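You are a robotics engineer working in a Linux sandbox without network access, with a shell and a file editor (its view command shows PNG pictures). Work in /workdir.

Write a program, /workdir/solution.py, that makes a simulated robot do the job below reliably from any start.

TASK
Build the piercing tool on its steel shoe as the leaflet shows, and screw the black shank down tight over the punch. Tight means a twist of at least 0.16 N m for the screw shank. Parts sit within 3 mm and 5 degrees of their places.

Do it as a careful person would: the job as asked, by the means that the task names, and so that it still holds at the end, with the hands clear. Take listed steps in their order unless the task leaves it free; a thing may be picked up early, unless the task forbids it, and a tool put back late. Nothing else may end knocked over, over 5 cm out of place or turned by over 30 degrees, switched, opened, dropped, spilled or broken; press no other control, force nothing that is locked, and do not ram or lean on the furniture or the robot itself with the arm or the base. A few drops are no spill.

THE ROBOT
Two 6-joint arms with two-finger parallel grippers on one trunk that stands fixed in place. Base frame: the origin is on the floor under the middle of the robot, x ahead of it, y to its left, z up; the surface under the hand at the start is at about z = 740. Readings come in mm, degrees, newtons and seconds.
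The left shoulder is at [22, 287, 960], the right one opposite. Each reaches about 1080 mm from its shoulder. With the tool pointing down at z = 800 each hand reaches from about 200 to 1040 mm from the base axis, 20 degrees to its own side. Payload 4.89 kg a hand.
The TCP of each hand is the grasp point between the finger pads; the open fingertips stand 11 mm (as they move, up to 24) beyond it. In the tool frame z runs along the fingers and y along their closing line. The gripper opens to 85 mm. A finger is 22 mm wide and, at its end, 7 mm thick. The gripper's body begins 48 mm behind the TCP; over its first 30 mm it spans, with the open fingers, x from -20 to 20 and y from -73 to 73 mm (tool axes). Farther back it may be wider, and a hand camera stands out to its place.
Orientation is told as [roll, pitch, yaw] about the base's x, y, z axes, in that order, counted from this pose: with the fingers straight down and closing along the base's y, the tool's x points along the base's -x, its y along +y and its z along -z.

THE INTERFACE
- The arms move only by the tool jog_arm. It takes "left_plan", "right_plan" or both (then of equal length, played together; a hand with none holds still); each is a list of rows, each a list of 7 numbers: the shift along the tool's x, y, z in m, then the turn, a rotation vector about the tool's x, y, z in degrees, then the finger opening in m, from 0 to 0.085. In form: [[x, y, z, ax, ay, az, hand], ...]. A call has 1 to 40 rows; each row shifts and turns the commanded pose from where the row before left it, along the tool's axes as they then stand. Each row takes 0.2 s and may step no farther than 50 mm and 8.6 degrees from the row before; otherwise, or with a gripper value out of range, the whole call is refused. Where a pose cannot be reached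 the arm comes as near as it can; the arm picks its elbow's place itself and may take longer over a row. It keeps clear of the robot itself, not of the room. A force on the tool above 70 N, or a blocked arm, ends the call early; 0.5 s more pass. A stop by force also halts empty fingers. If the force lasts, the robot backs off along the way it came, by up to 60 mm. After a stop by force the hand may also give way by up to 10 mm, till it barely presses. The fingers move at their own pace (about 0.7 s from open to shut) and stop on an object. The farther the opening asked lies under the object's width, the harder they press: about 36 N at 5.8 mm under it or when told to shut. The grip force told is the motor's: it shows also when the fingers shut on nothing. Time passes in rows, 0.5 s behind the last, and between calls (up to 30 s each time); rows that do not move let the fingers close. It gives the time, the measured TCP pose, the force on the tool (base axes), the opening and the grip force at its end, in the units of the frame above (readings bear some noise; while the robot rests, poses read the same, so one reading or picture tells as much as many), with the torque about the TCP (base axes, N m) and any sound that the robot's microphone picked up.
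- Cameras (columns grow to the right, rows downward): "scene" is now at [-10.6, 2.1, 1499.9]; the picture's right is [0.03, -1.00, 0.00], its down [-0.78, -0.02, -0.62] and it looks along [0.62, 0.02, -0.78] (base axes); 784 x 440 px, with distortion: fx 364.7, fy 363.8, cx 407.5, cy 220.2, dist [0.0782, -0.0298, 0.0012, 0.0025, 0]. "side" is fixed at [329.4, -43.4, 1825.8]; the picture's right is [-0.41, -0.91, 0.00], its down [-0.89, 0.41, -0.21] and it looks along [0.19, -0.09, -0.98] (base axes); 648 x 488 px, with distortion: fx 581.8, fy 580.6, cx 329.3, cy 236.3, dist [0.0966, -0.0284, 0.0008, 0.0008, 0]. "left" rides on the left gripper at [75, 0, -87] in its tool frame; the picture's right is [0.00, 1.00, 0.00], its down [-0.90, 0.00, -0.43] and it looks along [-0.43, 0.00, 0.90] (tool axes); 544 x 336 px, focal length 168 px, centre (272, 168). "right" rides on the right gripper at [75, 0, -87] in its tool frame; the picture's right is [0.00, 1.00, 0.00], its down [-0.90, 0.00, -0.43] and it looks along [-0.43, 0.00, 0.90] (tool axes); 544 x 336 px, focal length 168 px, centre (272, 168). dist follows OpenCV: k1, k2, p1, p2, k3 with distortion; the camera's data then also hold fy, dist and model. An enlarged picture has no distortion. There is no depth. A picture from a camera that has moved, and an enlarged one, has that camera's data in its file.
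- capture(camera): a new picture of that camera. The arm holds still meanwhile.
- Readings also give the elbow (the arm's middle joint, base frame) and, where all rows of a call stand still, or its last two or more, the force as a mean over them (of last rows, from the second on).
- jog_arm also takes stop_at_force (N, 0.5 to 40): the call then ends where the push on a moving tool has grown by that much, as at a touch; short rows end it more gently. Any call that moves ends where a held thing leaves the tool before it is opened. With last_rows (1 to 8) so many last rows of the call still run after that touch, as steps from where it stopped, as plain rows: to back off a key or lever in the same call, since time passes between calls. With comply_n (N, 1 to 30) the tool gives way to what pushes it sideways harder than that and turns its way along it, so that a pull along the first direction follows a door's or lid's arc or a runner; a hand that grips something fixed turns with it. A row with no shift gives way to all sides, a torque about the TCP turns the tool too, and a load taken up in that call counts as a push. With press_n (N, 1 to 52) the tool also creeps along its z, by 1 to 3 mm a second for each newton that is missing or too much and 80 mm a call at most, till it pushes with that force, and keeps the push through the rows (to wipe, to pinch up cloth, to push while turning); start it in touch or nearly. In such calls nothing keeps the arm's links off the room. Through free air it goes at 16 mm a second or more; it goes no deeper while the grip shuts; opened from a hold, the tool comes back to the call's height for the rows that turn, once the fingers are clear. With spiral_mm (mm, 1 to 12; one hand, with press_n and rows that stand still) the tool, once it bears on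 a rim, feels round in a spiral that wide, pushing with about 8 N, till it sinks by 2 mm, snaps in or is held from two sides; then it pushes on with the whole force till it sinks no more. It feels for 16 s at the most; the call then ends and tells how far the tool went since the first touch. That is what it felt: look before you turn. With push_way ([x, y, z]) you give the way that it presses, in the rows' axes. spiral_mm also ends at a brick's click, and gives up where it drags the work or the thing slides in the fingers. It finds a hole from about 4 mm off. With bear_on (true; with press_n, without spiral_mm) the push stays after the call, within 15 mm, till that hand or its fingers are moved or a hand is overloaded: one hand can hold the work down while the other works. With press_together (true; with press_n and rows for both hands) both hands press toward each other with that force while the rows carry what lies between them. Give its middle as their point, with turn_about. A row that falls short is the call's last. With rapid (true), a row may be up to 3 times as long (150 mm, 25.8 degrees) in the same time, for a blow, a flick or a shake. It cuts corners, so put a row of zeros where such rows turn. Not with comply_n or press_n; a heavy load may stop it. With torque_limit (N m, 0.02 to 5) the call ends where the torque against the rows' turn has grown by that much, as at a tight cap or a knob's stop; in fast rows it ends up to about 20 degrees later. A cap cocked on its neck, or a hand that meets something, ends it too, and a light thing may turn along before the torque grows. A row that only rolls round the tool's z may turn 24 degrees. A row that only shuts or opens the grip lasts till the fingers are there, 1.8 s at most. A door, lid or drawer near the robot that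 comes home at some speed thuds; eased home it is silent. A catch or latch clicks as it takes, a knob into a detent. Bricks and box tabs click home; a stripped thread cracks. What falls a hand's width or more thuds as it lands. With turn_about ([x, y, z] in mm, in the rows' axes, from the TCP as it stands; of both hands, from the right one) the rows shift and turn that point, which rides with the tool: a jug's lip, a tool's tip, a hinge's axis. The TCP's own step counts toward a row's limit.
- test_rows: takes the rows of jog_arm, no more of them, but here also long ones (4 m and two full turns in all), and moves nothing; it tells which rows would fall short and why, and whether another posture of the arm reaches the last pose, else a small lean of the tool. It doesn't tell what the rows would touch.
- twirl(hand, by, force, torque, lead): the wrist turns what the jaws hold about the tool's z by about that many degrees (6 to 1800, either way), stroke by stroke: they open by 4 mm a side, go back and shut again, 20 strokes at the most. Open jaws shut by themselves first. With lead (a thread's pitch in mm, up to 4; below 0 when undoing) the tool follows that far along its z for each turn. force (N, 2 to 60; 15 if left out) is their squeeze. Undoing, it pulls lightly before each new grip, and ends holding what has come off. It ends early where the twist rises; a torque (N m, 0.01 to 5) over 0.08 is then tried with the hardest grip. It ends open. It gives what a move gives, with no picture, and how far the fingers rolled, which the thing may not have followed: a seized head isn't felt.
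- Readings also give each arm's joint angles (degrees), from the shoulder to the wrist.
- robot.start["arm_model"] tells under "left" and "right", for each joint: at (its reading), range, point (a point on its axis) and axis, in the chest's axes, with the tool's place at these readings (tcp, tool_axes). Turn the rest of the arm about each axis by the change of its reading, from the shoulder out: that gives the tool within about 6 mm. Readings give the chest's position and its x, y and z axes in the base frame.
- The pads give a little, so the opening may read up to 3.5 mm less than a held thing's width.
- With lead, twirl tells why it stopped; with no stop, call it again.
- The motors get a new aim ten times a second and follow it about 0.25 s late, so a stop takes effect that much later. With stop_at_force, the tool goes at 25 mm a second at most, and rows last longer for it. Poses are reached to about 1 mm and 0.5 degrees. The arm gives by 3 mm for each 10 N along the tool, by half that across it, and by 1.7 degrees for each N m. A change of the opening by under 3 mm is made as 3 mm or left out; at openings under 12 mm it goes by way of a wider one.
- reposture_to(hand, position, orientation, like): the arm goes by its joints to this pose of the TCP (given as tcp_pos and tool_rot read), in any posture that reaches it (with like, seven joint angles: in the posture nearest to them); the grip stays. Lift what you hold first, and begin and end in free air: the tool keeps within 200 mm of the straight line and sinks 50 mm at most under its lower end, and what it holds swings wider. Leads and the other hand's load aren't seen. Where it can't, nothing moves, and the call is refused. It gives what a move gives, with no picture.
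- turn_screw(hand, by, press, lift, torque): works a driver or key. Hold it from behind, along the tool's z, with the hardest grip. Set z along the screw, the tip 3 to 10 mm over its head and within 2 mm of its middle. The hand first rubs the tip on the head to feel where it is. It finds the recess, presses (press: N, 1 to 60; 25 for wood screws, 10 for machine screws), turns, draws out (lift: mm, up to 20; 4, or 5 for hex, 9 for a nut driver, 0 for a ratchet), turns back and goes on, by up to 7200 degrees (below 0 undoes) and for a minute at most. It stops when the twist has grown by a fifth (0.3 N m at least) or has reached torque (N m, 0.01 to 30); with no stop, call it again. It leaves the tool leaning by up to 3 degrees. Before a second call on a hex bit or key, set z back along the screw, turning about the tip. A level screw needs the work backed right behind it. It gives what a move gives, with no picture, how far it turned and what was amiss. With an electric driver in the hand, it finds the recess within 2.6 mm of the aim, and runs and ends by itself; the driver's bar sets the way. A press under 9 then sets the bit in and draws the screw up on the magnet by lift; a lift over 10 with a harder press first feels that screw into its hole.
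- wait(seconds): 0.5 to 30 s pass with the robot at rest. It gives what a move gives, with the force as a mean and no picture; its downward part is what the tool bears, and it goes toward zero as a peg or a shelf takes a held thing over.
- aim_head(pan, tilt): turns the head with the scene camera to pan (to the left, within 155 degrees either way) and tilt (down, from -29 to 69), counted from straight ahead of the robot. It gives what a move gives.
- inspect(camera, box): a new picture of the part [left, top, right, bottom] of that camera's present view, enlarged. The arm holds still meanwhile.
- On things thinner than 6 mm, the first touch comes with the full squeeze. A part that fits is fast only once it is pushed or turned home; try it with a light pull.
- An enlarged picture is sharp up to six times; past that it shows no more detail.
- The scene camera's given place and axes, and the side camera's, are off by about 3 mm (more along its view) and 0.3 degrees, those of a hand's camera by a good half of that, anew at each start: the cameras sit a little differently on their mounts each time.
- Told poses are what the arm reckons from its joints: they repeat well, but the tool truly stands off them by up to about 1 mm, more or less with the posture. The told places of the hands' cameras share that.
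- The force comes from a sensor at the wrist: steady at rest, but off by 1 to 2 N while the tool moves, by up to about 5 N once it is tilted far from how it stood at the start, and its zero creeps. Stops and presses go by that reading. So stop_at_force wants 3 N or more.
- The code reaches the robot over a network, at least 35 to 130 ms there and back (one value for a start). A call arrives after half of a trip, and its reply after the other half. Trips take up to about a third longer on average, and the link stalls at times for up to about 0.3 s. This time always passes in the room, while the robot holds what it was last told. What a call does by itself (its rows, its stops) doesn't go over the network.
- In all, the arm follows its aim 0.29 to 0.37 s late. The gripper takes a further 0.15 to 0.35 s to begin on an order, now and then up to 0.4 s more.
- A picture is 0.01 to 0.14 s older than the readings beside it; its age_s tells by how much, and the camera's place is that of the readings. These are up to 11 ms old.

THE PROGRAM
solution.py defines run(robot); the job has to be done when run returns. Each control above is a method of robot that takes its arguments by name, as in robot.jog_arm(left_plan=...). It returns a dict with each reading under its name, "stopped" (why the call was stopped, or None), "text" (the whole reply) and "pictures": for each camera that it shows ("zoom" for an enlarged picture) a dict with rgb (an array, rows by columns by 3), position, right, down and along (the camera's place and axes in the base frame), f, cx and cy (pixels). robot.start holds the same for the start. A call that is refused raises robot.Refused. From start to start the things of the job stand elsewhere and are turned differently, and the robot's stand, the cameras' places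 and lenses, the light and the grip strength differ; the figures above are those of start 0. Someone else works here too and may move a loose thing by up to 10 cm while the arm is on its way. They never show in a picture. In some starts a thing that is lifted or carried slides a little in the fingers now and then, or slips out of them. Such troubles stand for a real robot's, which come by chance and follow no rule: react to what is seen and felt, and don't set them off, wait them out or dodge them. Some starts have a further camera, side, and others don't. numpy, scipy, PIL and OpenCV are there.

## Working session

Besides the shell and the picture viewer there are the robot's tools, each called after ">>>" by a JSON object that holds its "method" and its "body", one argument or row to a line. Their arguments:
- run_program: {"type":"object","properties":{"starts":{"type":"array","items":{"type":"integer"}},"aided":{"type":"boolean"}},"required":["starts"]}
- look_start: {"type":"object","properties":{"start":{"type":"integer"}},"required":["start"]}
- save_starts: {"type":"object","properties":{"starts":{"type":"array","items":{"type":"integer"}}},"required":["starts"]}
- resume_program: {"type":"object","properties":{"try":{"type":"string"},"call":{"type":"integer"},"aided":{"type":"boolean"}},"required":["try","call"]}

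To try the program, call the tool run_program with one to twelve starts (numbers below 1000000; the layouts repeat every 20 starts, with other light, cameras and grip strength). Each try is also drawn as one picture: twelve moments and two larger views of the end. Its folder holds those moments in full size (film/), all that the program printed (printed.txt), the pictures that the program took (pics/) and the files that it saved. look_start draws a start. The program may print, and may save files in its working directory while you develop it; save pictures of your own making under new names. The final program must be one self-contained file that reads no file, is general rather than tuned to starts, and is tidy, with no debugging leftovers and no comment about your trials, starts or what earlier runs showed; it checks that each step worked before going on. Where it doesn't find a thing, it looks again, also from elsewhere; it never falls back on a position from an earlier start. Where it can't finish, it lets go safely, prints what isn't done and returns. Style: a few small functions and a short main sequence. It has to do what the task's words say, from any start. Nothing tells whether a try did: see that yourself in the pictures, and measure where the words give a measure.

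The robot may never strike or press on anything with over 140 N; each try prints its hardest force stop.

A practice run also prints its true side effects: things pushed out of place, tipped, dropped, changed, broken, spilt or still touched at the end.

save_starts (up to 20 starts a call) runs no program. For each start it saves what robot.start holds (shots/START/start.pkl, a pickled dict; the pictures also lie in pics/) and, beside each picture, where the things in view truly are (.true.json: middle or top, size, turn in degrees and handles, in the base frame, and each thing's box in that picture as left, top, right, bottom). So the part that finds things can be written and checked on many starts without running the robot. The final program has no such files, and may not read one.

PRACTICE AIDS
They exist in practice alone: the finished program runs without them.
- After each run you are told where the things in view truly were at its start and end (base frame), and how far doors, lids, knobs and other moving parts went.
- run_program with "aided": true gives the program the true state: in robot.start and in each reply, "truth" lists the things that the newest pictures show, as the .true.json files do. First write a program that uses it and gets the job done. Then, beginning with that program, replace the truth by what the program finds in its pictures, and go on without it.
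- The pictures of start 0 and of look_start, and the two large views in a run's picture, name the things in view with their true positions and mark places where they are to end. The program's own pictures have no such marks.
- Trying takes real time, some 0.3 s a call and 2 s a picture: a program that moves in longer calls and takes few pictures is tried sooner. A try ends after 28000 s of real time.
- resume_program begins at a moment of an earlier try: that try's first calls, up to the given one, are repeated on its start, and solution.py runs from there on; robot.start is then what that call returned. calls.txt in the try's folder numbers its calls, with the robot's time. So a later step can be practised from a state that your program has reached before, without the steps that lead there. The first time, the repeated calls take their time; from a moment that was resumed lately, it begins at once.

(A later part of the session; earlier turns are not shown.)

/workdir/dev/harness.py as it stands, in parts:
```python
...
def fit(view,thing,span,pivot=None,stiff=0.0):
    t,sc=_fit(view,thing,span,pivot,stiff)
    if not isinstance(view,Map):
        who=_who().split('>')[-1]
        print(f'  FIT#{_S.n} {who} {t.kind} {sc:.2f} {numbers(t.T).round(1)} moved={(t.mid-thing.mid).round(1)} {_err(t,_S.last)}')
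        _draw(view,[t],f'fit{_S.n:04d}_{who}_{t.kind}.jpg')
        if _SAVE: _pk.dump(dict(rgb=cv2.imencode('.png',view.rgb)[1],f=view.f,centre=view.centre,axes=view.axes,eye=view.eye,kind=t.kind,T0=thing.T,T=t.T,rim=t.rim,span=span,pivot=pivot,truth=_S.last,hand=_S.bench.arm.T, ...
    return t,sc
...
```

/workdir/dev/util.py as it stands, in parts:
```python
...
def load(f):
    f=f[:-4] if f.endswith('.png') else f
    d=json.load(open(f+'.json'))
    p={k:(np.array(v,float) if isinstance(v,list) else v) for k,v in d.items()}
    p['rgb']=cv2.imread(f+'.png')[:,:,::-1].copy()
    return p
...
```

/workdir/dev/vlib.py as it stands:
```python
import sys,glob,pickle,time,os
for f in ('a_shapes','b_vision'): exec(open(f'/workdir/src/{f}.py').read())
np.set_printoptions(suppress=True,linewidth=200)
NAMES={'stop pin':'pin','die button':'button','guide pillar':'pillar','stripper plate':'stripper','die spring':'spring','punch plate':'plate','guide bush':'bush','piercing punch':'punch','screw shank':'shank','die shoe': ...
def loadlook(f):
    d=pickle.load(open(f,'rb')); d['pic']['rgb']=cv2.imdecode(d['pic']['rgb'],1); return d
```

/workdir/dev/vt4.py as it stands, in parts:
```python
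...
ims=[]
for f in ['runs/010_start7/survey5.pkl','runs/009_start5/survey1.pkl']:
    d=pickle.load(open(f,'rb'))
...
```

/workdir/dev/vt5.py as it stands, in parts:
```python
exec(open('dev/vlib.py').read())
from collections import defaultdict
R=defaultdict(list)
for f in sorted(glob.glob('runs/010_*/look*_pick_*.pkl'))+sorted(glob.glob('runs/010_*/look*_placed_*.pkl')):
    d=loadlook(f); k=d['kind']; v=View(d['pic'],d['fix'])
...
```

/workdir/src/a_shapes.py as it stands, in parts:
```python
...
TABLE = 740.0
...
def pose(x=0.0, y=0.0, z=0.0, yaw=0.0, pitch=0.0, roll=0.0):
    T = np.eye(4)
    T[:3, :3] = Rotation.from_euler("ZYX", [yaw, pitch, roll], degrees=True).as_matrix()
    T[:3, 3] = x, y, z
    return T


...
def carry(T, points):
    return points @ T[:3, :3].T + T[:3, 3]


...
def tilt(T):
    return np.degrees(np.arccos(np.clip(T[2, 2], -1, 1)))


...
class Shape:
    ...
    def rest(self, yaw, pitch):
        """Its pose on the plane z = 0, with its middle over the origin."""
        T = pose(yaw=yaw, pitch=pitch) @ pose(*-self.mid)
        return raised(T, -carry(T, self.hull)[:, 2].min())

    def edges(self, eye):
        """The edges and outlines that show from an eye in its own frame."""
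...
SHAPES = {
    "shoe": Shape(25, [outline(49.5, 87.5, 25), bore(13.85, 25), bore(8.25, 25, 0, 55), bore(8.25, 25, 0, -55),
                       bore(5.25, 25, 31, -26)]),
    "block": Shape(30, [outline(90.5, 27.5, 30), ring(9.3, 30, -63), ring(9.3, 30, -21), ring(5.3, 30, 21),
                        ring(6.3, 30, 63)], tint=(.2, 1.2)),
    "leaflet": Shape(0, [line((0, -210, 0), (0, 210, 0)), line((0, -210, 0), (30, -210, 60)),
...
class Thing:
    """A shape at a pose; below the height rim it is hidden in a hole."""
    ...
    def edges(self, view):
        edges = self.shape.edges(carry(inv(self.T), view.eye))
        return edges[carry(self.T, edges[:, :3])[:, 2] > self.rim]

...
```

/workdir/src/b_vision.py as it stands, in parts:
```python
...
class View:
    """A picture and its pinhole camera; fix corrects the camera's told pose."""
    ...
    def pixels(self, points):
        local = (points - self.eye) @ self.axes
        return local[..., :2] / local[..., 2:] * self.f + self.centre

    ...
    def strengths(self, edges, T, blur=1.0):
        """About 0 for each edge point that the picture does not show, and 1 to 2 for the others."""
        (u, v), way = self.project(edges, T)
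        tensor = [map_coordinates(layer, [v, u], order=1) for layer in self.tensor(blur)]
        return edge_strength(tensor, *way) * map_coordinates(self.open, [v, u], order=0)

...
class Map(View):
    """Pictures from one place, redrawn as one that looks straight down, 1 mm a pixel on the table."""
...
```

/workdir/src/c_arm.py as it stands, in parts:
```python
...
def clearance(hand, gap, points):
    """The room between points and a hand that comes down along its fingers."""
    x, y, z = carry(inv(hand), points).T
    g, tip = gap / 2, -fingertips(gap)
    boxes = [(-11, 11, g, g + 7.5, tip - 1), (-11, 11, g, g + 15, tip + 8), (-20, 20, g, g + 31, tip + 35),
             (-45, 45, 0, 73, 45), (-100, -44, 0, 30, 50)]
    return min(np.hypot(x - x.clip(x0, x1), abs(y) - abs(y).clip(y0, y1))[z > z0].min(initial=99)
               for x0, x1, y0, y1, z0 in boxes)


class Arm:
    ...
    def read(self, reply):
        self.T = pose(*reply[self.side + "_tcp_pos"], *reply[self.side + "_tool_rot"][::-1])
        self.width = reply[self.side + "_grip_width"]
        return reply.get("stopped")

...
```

>>> {"method": "run_program", "body": {
  "starts": [23],
  "aided": true
}}

```text
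start 23: the program ran to its end; ended at 393 s after 315 calls; force stops 0; side effects: none; picture: runs/012_start23/film.png
truly, at the start (base frame, mm): die button middle [616.0, 431.0, 752.0], turned -77.0 degrees; stop pin middle [683.0, 141.0, 775.0], turned -97.0 degrees; stripper plate middle [539.0, 257.0, 746.0], turned 111.0 degrees; guide pillar middle [698.0, 266.0, 802.0], turned -97.0 degrees; die spring middle [436.0, 143.0, 756.0], turned -166.0 degrees; guide bush middle [411.0, 16.0, 751.0], turned -101.0 degrees; guide pillar middle [693.0, 224.0, 802.0], turned -97.0 degrees; die spring middle [401.0, 276.0, 756.0], turned 113.0 degrees; guide bush middle [769.0, -216.0, 751.0], turned -75.0 degrees; punch plate middle [623.0, -188.0, 751.0], turned -144.0 degrees; piercing punch middle [688.0, 183.0, 783.0], turned -97.0 degrees; screw shank middle [494.0, 132.0, 757.0], turned 159.0 degrees; die shoe middle [585.0, 75.0, 753.0], turned -90.0 degrees; barrel nut middle [625.0, -385.0, 768.0], turned -90.0 degrees; stripper spring middle [535.0, -395.0, 752.0], turned -90.0 degrees; leaflet middle [900.0, 16.0, 873.0], turned -90.0 degrees
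truly, at the end (base frame, mm): die button middle [585.0, 75.0, 767.0], turned -74.0 degrees; stop pin middle [616.0, 49.0, 766.0], turned -164.0 degrees; stripper plate middle [530.0, 301.0, 746.0], turned 90.0 degrees; guide pillar middle [585.0, 130.0, 801.0], turned -94.0 degrees; die spring middle [436.0, 143.0, 756.0], turned -166.0 degrees; guide bush middle [411.0, 16.0, 751.0], turned -101.0 degrees; guide pillar middle [585.0, 20.0, 801.0], turned -137.0 degrees; die spring middle [401.0, 276.0, 756.0], turned 113.0 degrees; guide bush middle [769.0, -216.0, 751.0], turned -75.0 degrees; punch plate middle [623.0, -188.0, 751.0], turned -144.0 degrees; piercing punch middle [688.0, 183.0, 783.0], turned -97.0 degrees; screw shank middle [494.0, 132.0, 757.0], turned 159.0 degrees; pin block middle [515.0, 810.0, 753.0], turned -90.0 degrees; scrap tray middle [530.0, -795.0, 754.0], turned -90.0 degrees; chipped punch middle [635.0, -819.0, 790.0], turned -90.0 degrees; flanged casing middle [415.0, 980.0, 757.0], turned -90.0 degrees
9  0. ] err=[ 0.1  0.1 -0.7] tilt=0
   #303 l t=373 build_in>build_in>pick>move p=[530.4, 301.4, 781.4] r=[-0.1, 0.1, 89.9] F=[-0.2, 0.4, 1.0] w=52.8 
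   #304 l t=375 build_in>build_in>pick>move p=[529.6, 300.8, 766.8] r=[-0.1, 0.1, 89.4] F=[0.3, 0.1, 0.5] w=52.8 
   #305 l t=377 build_in>build_in>pick>fingers p=[529.4, 300.8, 767.0] r=[0.0, 0.1, 89.4] F=[0.0, 0.2, 0.8] w=38.1 
   #306 l t=379 build_in>build_in>pick>move p=[529.5, 300.7, 796.2] r=[0.1, 0.1, 89.4] F=[-0.1, 0.0, -3.9] w=38.1 
   #308 l t=380 build_in>build_in>set_down>bring>travel>move p=[530.4, 300.1, 795.2] r=[0.1, 0.1, 89.9] F=[-0.2, 0.2, -3.7] w=38.1 
  FIT#310 bring stripper 0.83 [530.4 300.1 769.1  89.9   0.9   0.1] moved=[ 0.  -0.1  0.2] err=[-0.4  0.8 -1.1] tilt=0
   #311 l t=382 build_in>build_in>set_down>bring>move p=[529.5, 299.7, 774.7] r=[-0.2, -1.4, 90.0] F=[0.8, 0.3, -3.6] w=38.1 
   #312 l t=384 build_in>build_in>set_down>lower>move p=[529.9, 299.9, 767.2] r=[-0.2, -1.2, 89.9] F=[0.1, 0.6, -1.2] w=38.1 ommanded pose now lies on the row's line, as far along as the tool got
   #313 l t=386 build_in>build_in>set_down>release>fingers p=[530.0, 299.9, 767.3] r=[-0.2, -1.2, 89.9] F=[0.7, 0.7, 0.7] w=49.5 
   #314 l t=388 build_in>build_in>set_down>release>move p=[529.8, 298.9, 817.1] r=[-0.2, -1.2, 89.9] F=[0.3, -0.3, -0.4] w=49.9 
   #315 l t=393 use>move p=[449.3, 850.1, 1079.7] r=[0.1, 0.0, 30.1] F=[0.1, 0.2, 0.2] w=49.5 
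not done: stripper, spring, spring, plate, bush, bush, punch, shank
END 315
........................................................................................................................................................................................................................................................................................................................................................................................................................................................................................................................................................................................................................................................................................................................................................................................................................................................................................................................................................................................................................................
```

```bash
cd /workdir && grep -v "^   #" runs/012_start23/printed.txt | cut -c1-200 | head -70
```

```text
 MAP#11 (280, -560) (960, 600) missing {'block': 1, 'plate': 1, 'stripper': 1, 'shank': 1, 'spring': 2, 'bush': 2, 'button': 1, 'pillar': 2, 'punch': 1, 'pin': 1}
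  MATCH shoe 0.86 [590  80 752] 0 | 0.30 [ 855 -107  752] 0 | 0.30 [ 863 -107  752] 0 | 0.29 [ 856 -148  752] 0 
  FIT#15 calibrate shoe 0.79 [583.9  75.  740.   -0.2   0.    0. ] moved=[-6. -5.  0.] err=[ 1.1 -0.   0.5] tilt=0
  FIT#26 calibrate shoe 0.85 [583.7  73.4 740.   -0.1   0.    0. ] moved=[-6.3 -6.6  0. ] err=[1.3 1.6 0.5] tilt=0
 MAP#41 (280, -560) (960, 600) missing {'block': 1, 'plate': 1, 'stripper': 1, 'shank': 1, 'spring': 2, 'bush': 2, 'button': 1, 'pillar': 2, 'punch': 1, 'pin': 1}
  MATCH block 0.65 [690 204 755] 0 | 0.32 [692 223 755] 0 | 0.31 [687 181 755] 0 | 0.31 [685 162 755] 0 
  MATCH plate 0.84 [ 624 -189  747] 0 | 0.43 [538 256 747] 0 | 0.29 [ 661 -155  747] 0 | 0.28 [438 145 747] 0 err=[-0.5  1.4  0. ] tilt=0
  MATCH stripper 0.87 [538 258 746] 0 | 0.34 [416 339 746] 0 | 0.34 [461 200 746] 0 | 0.33 [413 229 746] 0 err=[ 1.3 -0.6  0. ] tilt=0
  MATCH shank 0.47 [ 895 -241  757] 102 | 0.43 [ 867 -241  757] 102 | 0.43 [ 883 -241  757] 102 | 0.42 [ 857 -241  757] 102 err=[-400.6  373.4    0. ] tilt=102 WRONG
  MATCH spring 0.92 [399 276 756] 0 | 0.90 [434 143 756] 0 | 0.33 [317 433 756] 0 | 0.32 [313 429 756] 0 err=[2.3 0.  0. ] tilt=0
  MATCH spring 0.90 [434 143 756] 0 | 0.33 [317 433 756] 0 | 0.32 [313 429 756] 0 | 0.31 [299 414 756] 0 err=[2.1 0.1 0. ] tilt=0
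  MATCH bush 0.80 [410  15 752] 0 | 0.78 [ 771 -217  752] 0 | 0.54 [405  15 752] 0 | 0.36 [597 420 752] 0 err=[ 1.1  1.2 -0.5] tilt=0
  MATCH bush 0.78 [ 771 -217  752] 0 | 0.40 [392  10 752] 0 | 0.36 [597 420 752] 0 | 0.20 [ 622 -253  752] 0 err=[-1.6  1.1 -0.5] tilt=0
  MATCH button 0.84 [614 432 752] 0 | 0.31 [473 136 752] 0 | 0.30 [480 134 752] 0 | 0.29 [510 127 752] 0 err=[ 1.9 -1.1  0. ] tilt=0
  MATCH pillar 0.53 [698 267 802] 0 | 0.48 [693 226 802] 0 | 0.10 [686 183 802] 0 | 0.02 [685 139 802] 0 err=[ 0.2 -1.5 -0.5] tilt=0
  MATCH pillar 0.48 [693 226 802] 0 | 0.10 [686 183 802] 0 | 0.02 [685 139 802] 0 | 0.02 [699 265 802] 0 err=[-0.1 -1.6 -0.5] tilt=0
  MATCH punch 0.66 [687 183 783] 0 | 0.00 [691 223 783] 0 err=[ 0.6 -0.   0. ] tilt=0
  MATCH None  NONE
 MAP#45 (560, -200) (930, 200) missing {'pin': 1}
  MATCH pin 0.19 [682 140 775] 0 | 0.00 [696 265 775] 0 NONE
 MAP#48 (280, -200) (650, 200) missing {'pin': 1}
  MATCH pin 0.00 [696 265 775] 0 | 0.00 [681 140 775] 0 NONE
 MAP#51 (560, 120) (930, 520) missing {'pin': 1}
  MATCH pin 0.46 [682 140 775] 0 | 0.00 [696 265 775] 0 err=[0.8 0.9 0. ] tilt=0
 SURVEY took 19 s; missing {}
===== pin #51
  FIT#56 approach pin 0.83 [682.3 140.8 760.  -98.2   0.    0. ] moved=[0.1 0.7 0. ] err=[0.7 0.2 0. ] tilt=0
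  FIT#64 bring pin 0.60 [ 614.8   49.1  789.  -165.4   -0.1   -0.2] moved=[-0.   0.  -0.4] err=[ 0.2  0.9 -0. ] tilt=1
  FIT#70 is_seated pin 0.79 [ 615.2   48.5  751.2 -165.2    0.     0. ] moved=[ 0.2 -0.1  0.2] err=[ 0.8  0.5 -0.2] tilt=0
===== button #70
  FIT#75 approach button 0.80 [616.  430.7 740.   -3.1   0.    0. ] moved=[ 2.  -1.4  0. ] err=[-0.   0.3  0. ] tilt=0
  FIT#83 bring button 0.81 [584.1  74.5 787.3  -0.4  -0.2  -0.2] moved=[-0.  -0.  -2.2] err=[-0.1  0.4 -0.3] tilt=0
  FIT#89 is_seated button 0.84 [583.5  74.7 756.4  -0.2   0.    0. ] moved=[-0.6 -0.   1.4] err=[ 1.5  0.3 -1.4] tilt=0
===== pillar #89
  FIT#94 approach pillar 0.74 [692.4 224.4 746.  -95.2   0.    0. ] moved=[-0.7 -1.3  0. ] err=[ 0.6 -0.4 -0.5] tilt=0
  FIT#102 bring pillar 0.76 [ 584.3   19.3  788.8 -135.3    0.2    0.3] moved=[-0.  -0.  -0.4] err=[0.1 0.6 0.7] tilt=0
  FIT#109 is_seated pillar 0.70 [ 584.2   19.7  744.8 -135.2    0.     0. ] moved=[ 0.2 -0.1 -0.2] err=[ 0.8  0.3 -0.3] tilt=0
===== pillar #109
  FIT#114 approach pillar 0.67 [697.7 265.9 746.  -93.6   0.    0. ] moved=[-0.1 -1.6  0. ] err=[ 0.3  0.1 -0.5] tilt=0
  FIT#122 bring pillar 0.70 [584.2 130.  789.8 -90.3   0.    0.2] moved=[ 0.1  0.  -0.3] err=[-0.   0.  -0.3] tilt=0
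  FIT#129 is_seated pillar 0.84 [584.3 129.5 745.3 -90.2   0.    0. ] moved=[ 0.1 -0.2  0.3] err=[ 0.7  0.5 -0.8] tilt=0
===== stripper #129
  FIT#135 approach stripper 0.80 [538.4 256.6 740.  110.7   0.    0. ] moved=[ 0.7 -1.   0. ] err=[0.6 0.4 0. ] tilt=0
  FIT#143 bring stripper 0.84 [529.8 300.4 769.9 -90.5  -0.9  -0.2] moved=[ 0.  -0.   0.9] err=[ 0.2  0.6 -0.9] tilt=0
===== stripper #147
  FIT#153 approach stripper 0.80 [530.1 300.4 740.2 -89.8   0.2   0. ] moved=[0.1 0.4 0. ] err=[ 0.9  0.6 -0.2] tilt=0
  FIT#161 bring stripper 0.84 [530.1 300.1 768.3  89.9  -0.1   0.1] moved=[ 0.  -0.   0.8] err=[-0.1  0.9 -1.3] tilt=1
===== stripper #167
  FIT#173 approach stripper 0.89 [529.6 299.6 740.1  90.1  -0.1  -0. ] moved=[-0.4 -0.4  0. ] err=[ 0.4  0.4 -0.1] tilt=0
  FIT#181 bring stripper 0.84 [529.9 299.7 768.4  89.9   0.5   0.2] moved=[ 0.  -0.   0.4] err=[ 0.1  0.2 -0.4] tilt=0
===== stripper #185
  FIT#191 approach stripper 0.89 [530.1 300.  740.1  89.7  -0.1   0. ] moved=[ 0.1 -0.   0. ] err=[ 0.9  0.  -0.1] tilt=0
  FIT#199 bring stripper 0.85 [529.1 299.8 768.5  90.    1.    0. ] moved=[ 0.  -0.   0.1] err=[-0.1  0.1 -0.5] tilt=1
===== stripper #203
  FIT#209 approach stripper 0.88 [530.2 300.6 740.2  90.    0.2  -0. ] moved=[0.2 0.6 0. ] err=[ 0.8  0.4 -0.2] tilt=0
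  FIT#217 bring stripper 0.85 [530.  300.3 768.2  90.    0.4   0. ] moved=[ 0.  -0.   0.4] err=[ 0.   0.6 -0.2] tilt=0
===== stripper #221
  FIT#227 approach stripper 0.88 [530.3 300.2 740.1  89.8  -0.1  -0. ] moved=[0.3 0.2 0. ] err=[ 0.7  0.8 -0.1] tilt=0
  FIT#235 bring stripper 0.84 [530.1 300.4 768.4  90.    0.5   0.1] moved=[ 0.  -0.   0.1] err=[-0.1  0.6 -0.4] tilt=0
===== stripper #242
  FIT#248 approach stripper 0.88 [530.4 300.7 740.1  89.8  -0.1  -0. ] moved=[0.4 0.7 0. ] err=[ 0.6  0.3 -0.1] tilt=0
  FIT#256 bring stripper 0.87 [530.  299.8 768.5  89.9   0.4  -0. ] moved=[-0.  -0.   0.4] err=[-0.   0.2 -0.5] tilt=0
===== stripper #260
  FIT#266 approach stripper 0.87 [530.5 300.4 740.4  89.7  -0.3  -0. ] moved=[0.5 0.3 0. ] err=[ 0.5  0.7 -0.4] tilt=0
  FIT#274 bring stripper 0.86 [530.2 299.7 768.5  90.   -0.2   0. ] moved=[ 0.  -0.  -0.3] err=[-0.2  0.3 -0.5] tilt=1
===== stripper #278
  FIT#284 approach stripper 0.84 [529.9 299.4 740.7  89.9  -0.6   0. ] moved=[-0.1 -0.6  0. ] err=[ 0.1  0.6 -0.7] tilt=0
  FIT#292 bring stripper 0.84 [530.4 299.4 768.9  90.    0.7   0.1] moved=[ 0.  -0.   0.3] err=[-0.4  0.6 -0.9] tilt=0
===== stripper #296
  FIT#302 approach stripper 0.84 [529.9 301.  740.7  89.6  -0.6   0. ] moved=[-0.1  0.9  0. ] err=[ 0.1  0.1 -0.7] tilt=0
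```

```bash
cd /workdir && ls runs/012_start23/map*; python3 - <<'EOF'
import cv2
a=cv2.imread('runs/012_start23/map0041.jpg'); print(a.shape)
cv2.imwrite('/tmp/m.png',a[200:950,250:1300])
EOF
```

```text
runs/012_start23/map0011.jpg
runs/012_start23/map0011.pkl
runs/012_start23/map0041.jpg
runs/012_start23/map0041.pkl
runs/012_start23/map0045.jpg
runs/012_start23/map0045.pkl
runs/012_start23/map0048.jpg
runs/012_start23/map0048.pkl
runs/012_start23/map0051.jpg
runs/012_start23/map0051.pkl
(1130, 1560, 3)
```

View /tmp/m.png

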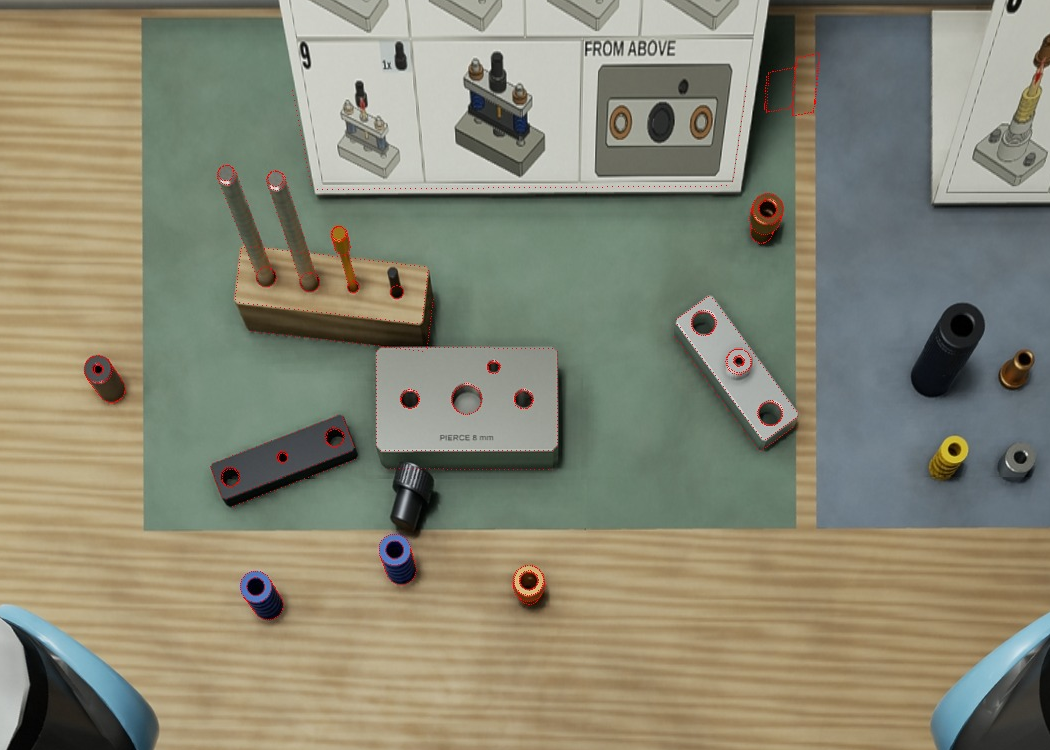

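```bash
cd /workdir && sed -i 's/(-45, 45, 0, 73, 45), (-100, -44, 0, 30, 50)\]/(-20, 20, 0, 73, 45), (-45, 45, 0, 73, 75), (-100, -44, 0, 30, 62)]/' src/c_arm.py && cat >> dev/vlib.py <<'EOF'
def rests(kind, tilts):
    shape = SHAPES[kind]
    count = int(np.ptp(shape.hull, axis=0).max() / 2) + 6
    return [[shape.rest(yaw, pitch) for yaw in np.arange(1 if shape.stack and pitch % 180 == 0 else count) * 360 / count] for pitch in tilts]
def mkview(d):
    v=View(dict(rgb=cv2.imdecode(d['rgb'],1),f=d['f'],cx=d['centre'][0]+.5,cy=d['centre'][1]+.5,right=d['axes'][:,0],down=d['axes'][:,1],along=d['axes'][:,2],position=d['eye'])); return v
def loadmap(f):
    d=pickle.load(open(f,'rb'))
    if 'pics' in d:
        m=Map([View(p) for p in d['pics']],(280,-560),(960,600)); d['fixed']=d['loose']=[]
    else:
        m=Map([mkview(v) for v in d['views']],d['low'],d['high'])
        if len(d['views'])>1: m.eye+=d['offset']
    d['truth']=list({(t['name'],tuple(t['centre'])):t for t in d['truth']}.values())
    return m,d
def truething(m,t):
    k=NAMES[t['name']]; s=SHAPES[k]; c=np.array(t['centre'])
    if 30<t['tilt']<150:
        g=[Thing(k,pose(c[0],c[1],TABLE)@r) for r in rests(k,[min(s.tilts,key=lambda a:abs(a-t['tilt']))])[0]]
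    else: g=[Thing(k,pose(c[0],c[1],t['foot_top_z'][0],t['yaw']),770*(k in('pin','pillar','punch') and t['foot_top_z'][0]>742))]
    return g
EOF
cat > dev/vt6.py <<'EOF'
exec(open('dev/vlib.py').read())
from collections import defaultdict
R=defaultdict(list)
def col(v,t,k):
    u,w=v.pixels(k*carry(t.T,t.edges(v)[:,:3])+(1-k)*carry(t.T,t.edges(v)[:,:3]).mean(0)).T
    return np.median([np.log(map_coordinates(v.rgb[...,i],[w,u],order=0,mode='nearest')+5.) for i in range(3)],axis=1)
def stats(v,t):
    a,b=col(v,t,.6),col(v,t,1.7); return a[0]-a[2],(a-b).mean(),abs(a-b).max()
for f in sorted(glob.glob('runs/0*/survey1.pkl'))+['runs/010_start7/survey5.pkl','runs/012_start23/map0041.pkl']:
    m,d=loadmap(f)
    for t in d['truth']:
        if t['name'] in NAMES and NAMES[t['name']] not in('leaflet','shoe','block'):
            g=truething(m,t)
            x,sc=max((fit(m,x,(7.5,7.5,0,0,0,0)) for x in g),key=lambda p:p[1])
            R['map',x.kind,round(tilt(x.T))].append((sc,*stats(m,x)))
for f in sorted(glob.glob('runs/010_*/look*_pick_*.pkl')):
    d=loadlook(f); k=d['kind']; v=View(d['pic'],d['fix'])
    t=Thing(k,d['T'],770*(k in('pin','pillar','punch')))
    x,sc=fit(v,t,(3,3,0,10 if tilt(t.T)>30 else 0,0,0))
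    if sc>.45: R['hand',k,round(tilt(x.T))].append((sc,*stats(v,x)))
for k in sorted(R): a=np.array(R[k]); print(k,len(a),'score/tint/shade/contrast',a.min(0).round(2),a.max(0).round(2))
EOF
time python3 dev/vt6.py
```

```text
('hand', 'bush', 0) 13 score/tint/shade/contrast [ 0.78  0.98 -0.85  0.68] [ 0.89  1.17 -0.29  1.39]
('hand', 'button', 0) 6 score/tint/shade/contrast [ 0.71 -0.05 -0.12  0.03] [0.84 0.1  0.01 0.22]
('hand', 'pillar', 0) 14 score/tint/shade/contrast [ 0.65  0.12 -0.4   0.07] [0.73 0.52 0.11 0.45]
('hand', 'pin', 0) 6 score/tint/shade/contrast [ 0.76 -0.11 -0.94  0.77] [ 0.85  0.06 -0.51  1.17]
('hand', 'plate', 0) 6 score/tint/shade/contrast [ 0.88 -0.02  0.16  0.22] [0.92 0.1  0.5  0.56]
('hand', 'punch', 0) 6 score/tint/shade/contrast [ 0.78  1.54 -0.25  0.88] [ 0.82  1.79 -0.13  1.07]
('hand', 'shank', 0) 4 score/tint/shade/contrast [ 0.71  0.06 -1.19  1.09] [ 0.75  0.2  -0.95  1.26]
('hand', 'shank', 102) 10 score/tint/shade/contrast [ 0.51 -0.11 -1.38  0.65] [ 0.75  0.1  -0.58  1.66]
('hand', 'spring', 0) 12 score/tint/shade/contrast [ 0.83 -1.51 -1.07  0.62] [ 0.88 -0.71 -0.22  1.68]
('hand', 'stripper', 0) 11 score/tint/shade/contrast [ 0.83 -0.08 -1.14  0.49] [ 0.88  0.01 -0.39  1.35]
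('map', 'bush', 0) 24 score/tint/shade/contrast [ 0.52  0.65 -0.98  0.74] [ 0.84  1.66 -0.51  1.59]
('map', 'button', 0) 11 score/tint/shade/contrast [ 0.79 -0.09 -0.69  0.24] [0.87 0.08 0.05 0.88]
('map', 'button', 90) 1 score/tint/shade/contrast [ 0.66  0.   -0.87  0.97] [ 0.66  0.   -0.87  0.97]
('map', 'pillar', 0) 24 score/tint/shade/contrast [ 0.4   0.11 -0.56  0.46] [ 0.71  0.52 -0.33  0.59]
('map', 'pin', 0) 11 score/tint/shade/contrast [ 0.69 -0.05 -1.07  1.  ] [ 0.76  0.23 -0.83  1.22]
('map', 'pin', 90) 1 score/tint/shade/contrast [ 0.56  0.13 -1.49  1.51] [ 0.56  0.13 -1.49  1.51]
('map', 'plate', 0) 12 score/tint/shade/contrast [ 0.75 -0.04  0.26  0.3 ] [0.87 0.11 0.41 0.58]
('map', 'punch', 0) 12 score/tint/shade/contrast [ 0.68  1.59 -0.92  1.58] [ 0.73  1.98 -0.66  2.01]
('map', 'shank', 102) 12 score/tint/shade/contrast [ 0.43 -0.14 -1.46  0.99] [ 0.73  0.19 -0.88  1.51]
('map', 'spring', 0) 24 score/tint/shade/contrast [ 0.88 -1.5  -1.53  1.28] [ 0.94 -0.72 -0.89  2.18]
('map', 'stripper', 0) 12 score/tint/shade/contrast [ 0.81 -0.11 -0.65  0.32] [ 0.89  0.07 -0.18  0.75]
real	0m51.884s
user	1m23.380s
sys	0m3.387s
```

```bash
cd /workdir && cat > dev/vt7.py <<'EOF'
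exec(open('dev/vlib.py').read())
ims=[]
for f in sorted(glob.glob('runs/0*/survey1.pkl'))+['runs/012_start23/map0041.pkl']:
    m,d=loadmap(f)
    for t in d['truth']:
        if NAMES.get(t['name'])=='shank':
            x,sc=max((fit(m,x,(7.5,7.5,0,0,0,0)) for x in truething(m,t)),key=lambda p:p[1])
            x,sc=fit(m,x,(1.5,1.5,0,3,0,0))
            c=m.pixels(x.mid).astype(int); K=3
            im=cv2.resize(np.ascontiguousarray(m.rgb[c[1]-45:c[1]+45,c[0]-45:c[0]+45,::-1]),None,fx=K,fy=K,interpolation=cv2.INTER_CUBIC)
            im=(255*(im/255.)**.6).astype(np.uint8)
            E=x.edges(m); s=m.strengths(E,x.T)
            for (u,v),q in zip((m.pixels(carry(x.T,E[:,:3]))-c+45.5)*K,s): cv2.circle(im,(int(u),int(v)),1,(0,255,0) if q>.5 else (0,255,255) if q>0 else (0,0,255),-1)
            cv2.putText(im,f'{sc:.2f}',(3,20),0,.6,(255,0,255),2); ims.append(im); break
cv2.imwrite('/tmp/m.png',np.vstack([np.hstack(ims[i:i+4]) for i in range(0,12,4)]))
EOF
time python3 dev/vt7.py
```

```text
Traceback (most recent call last):
  File "/workdir/dev/vt7.py", line 15, in <module>
    cv2.imwrite('/tmp/m.png',np.vstack([np.hstack(ims[i:i+4]) for i in range(0,12,4)]))
                             ~~~~~~~~~^^^^^^^^^^^^^^^^^^^^^^^^^^^^^^^^^^^^^^^^^^^^^^^^
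ValueError: all the input array dimensions except for the concatenation axis must match exactly, but along dimension 1, the array at index 0 has size 1080 and the array at index 2 has size 810

real	0m21.639s
user	0m30.267s
sys	0m2.263s
```

View /tmp/m.png

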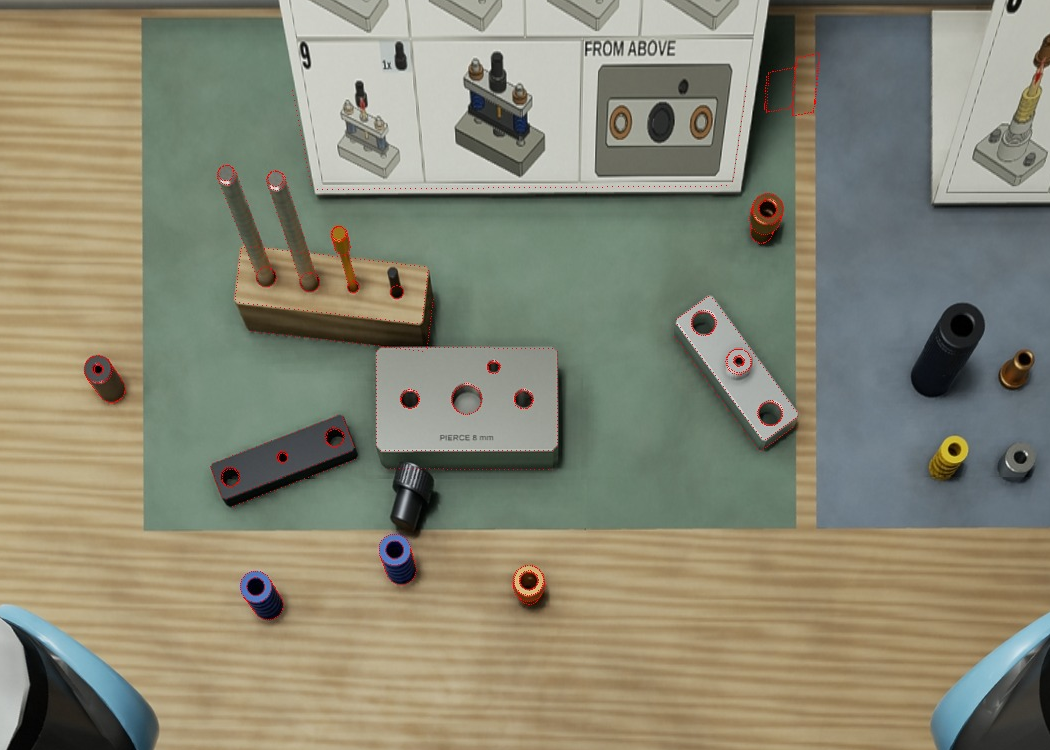

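```bash
cd /workdir && sed -i 's/^cv2.imwrite.*/ims+=[0*ims[0]]*4; cv2.imwrite("\/tmp\/m.png",np.vstack([np.hstack(ims[i:i+4]) for i in range(0,12,4)]))/' dev/vt7.py && python3 dev/vt7.py
```

```text
(no output)
```

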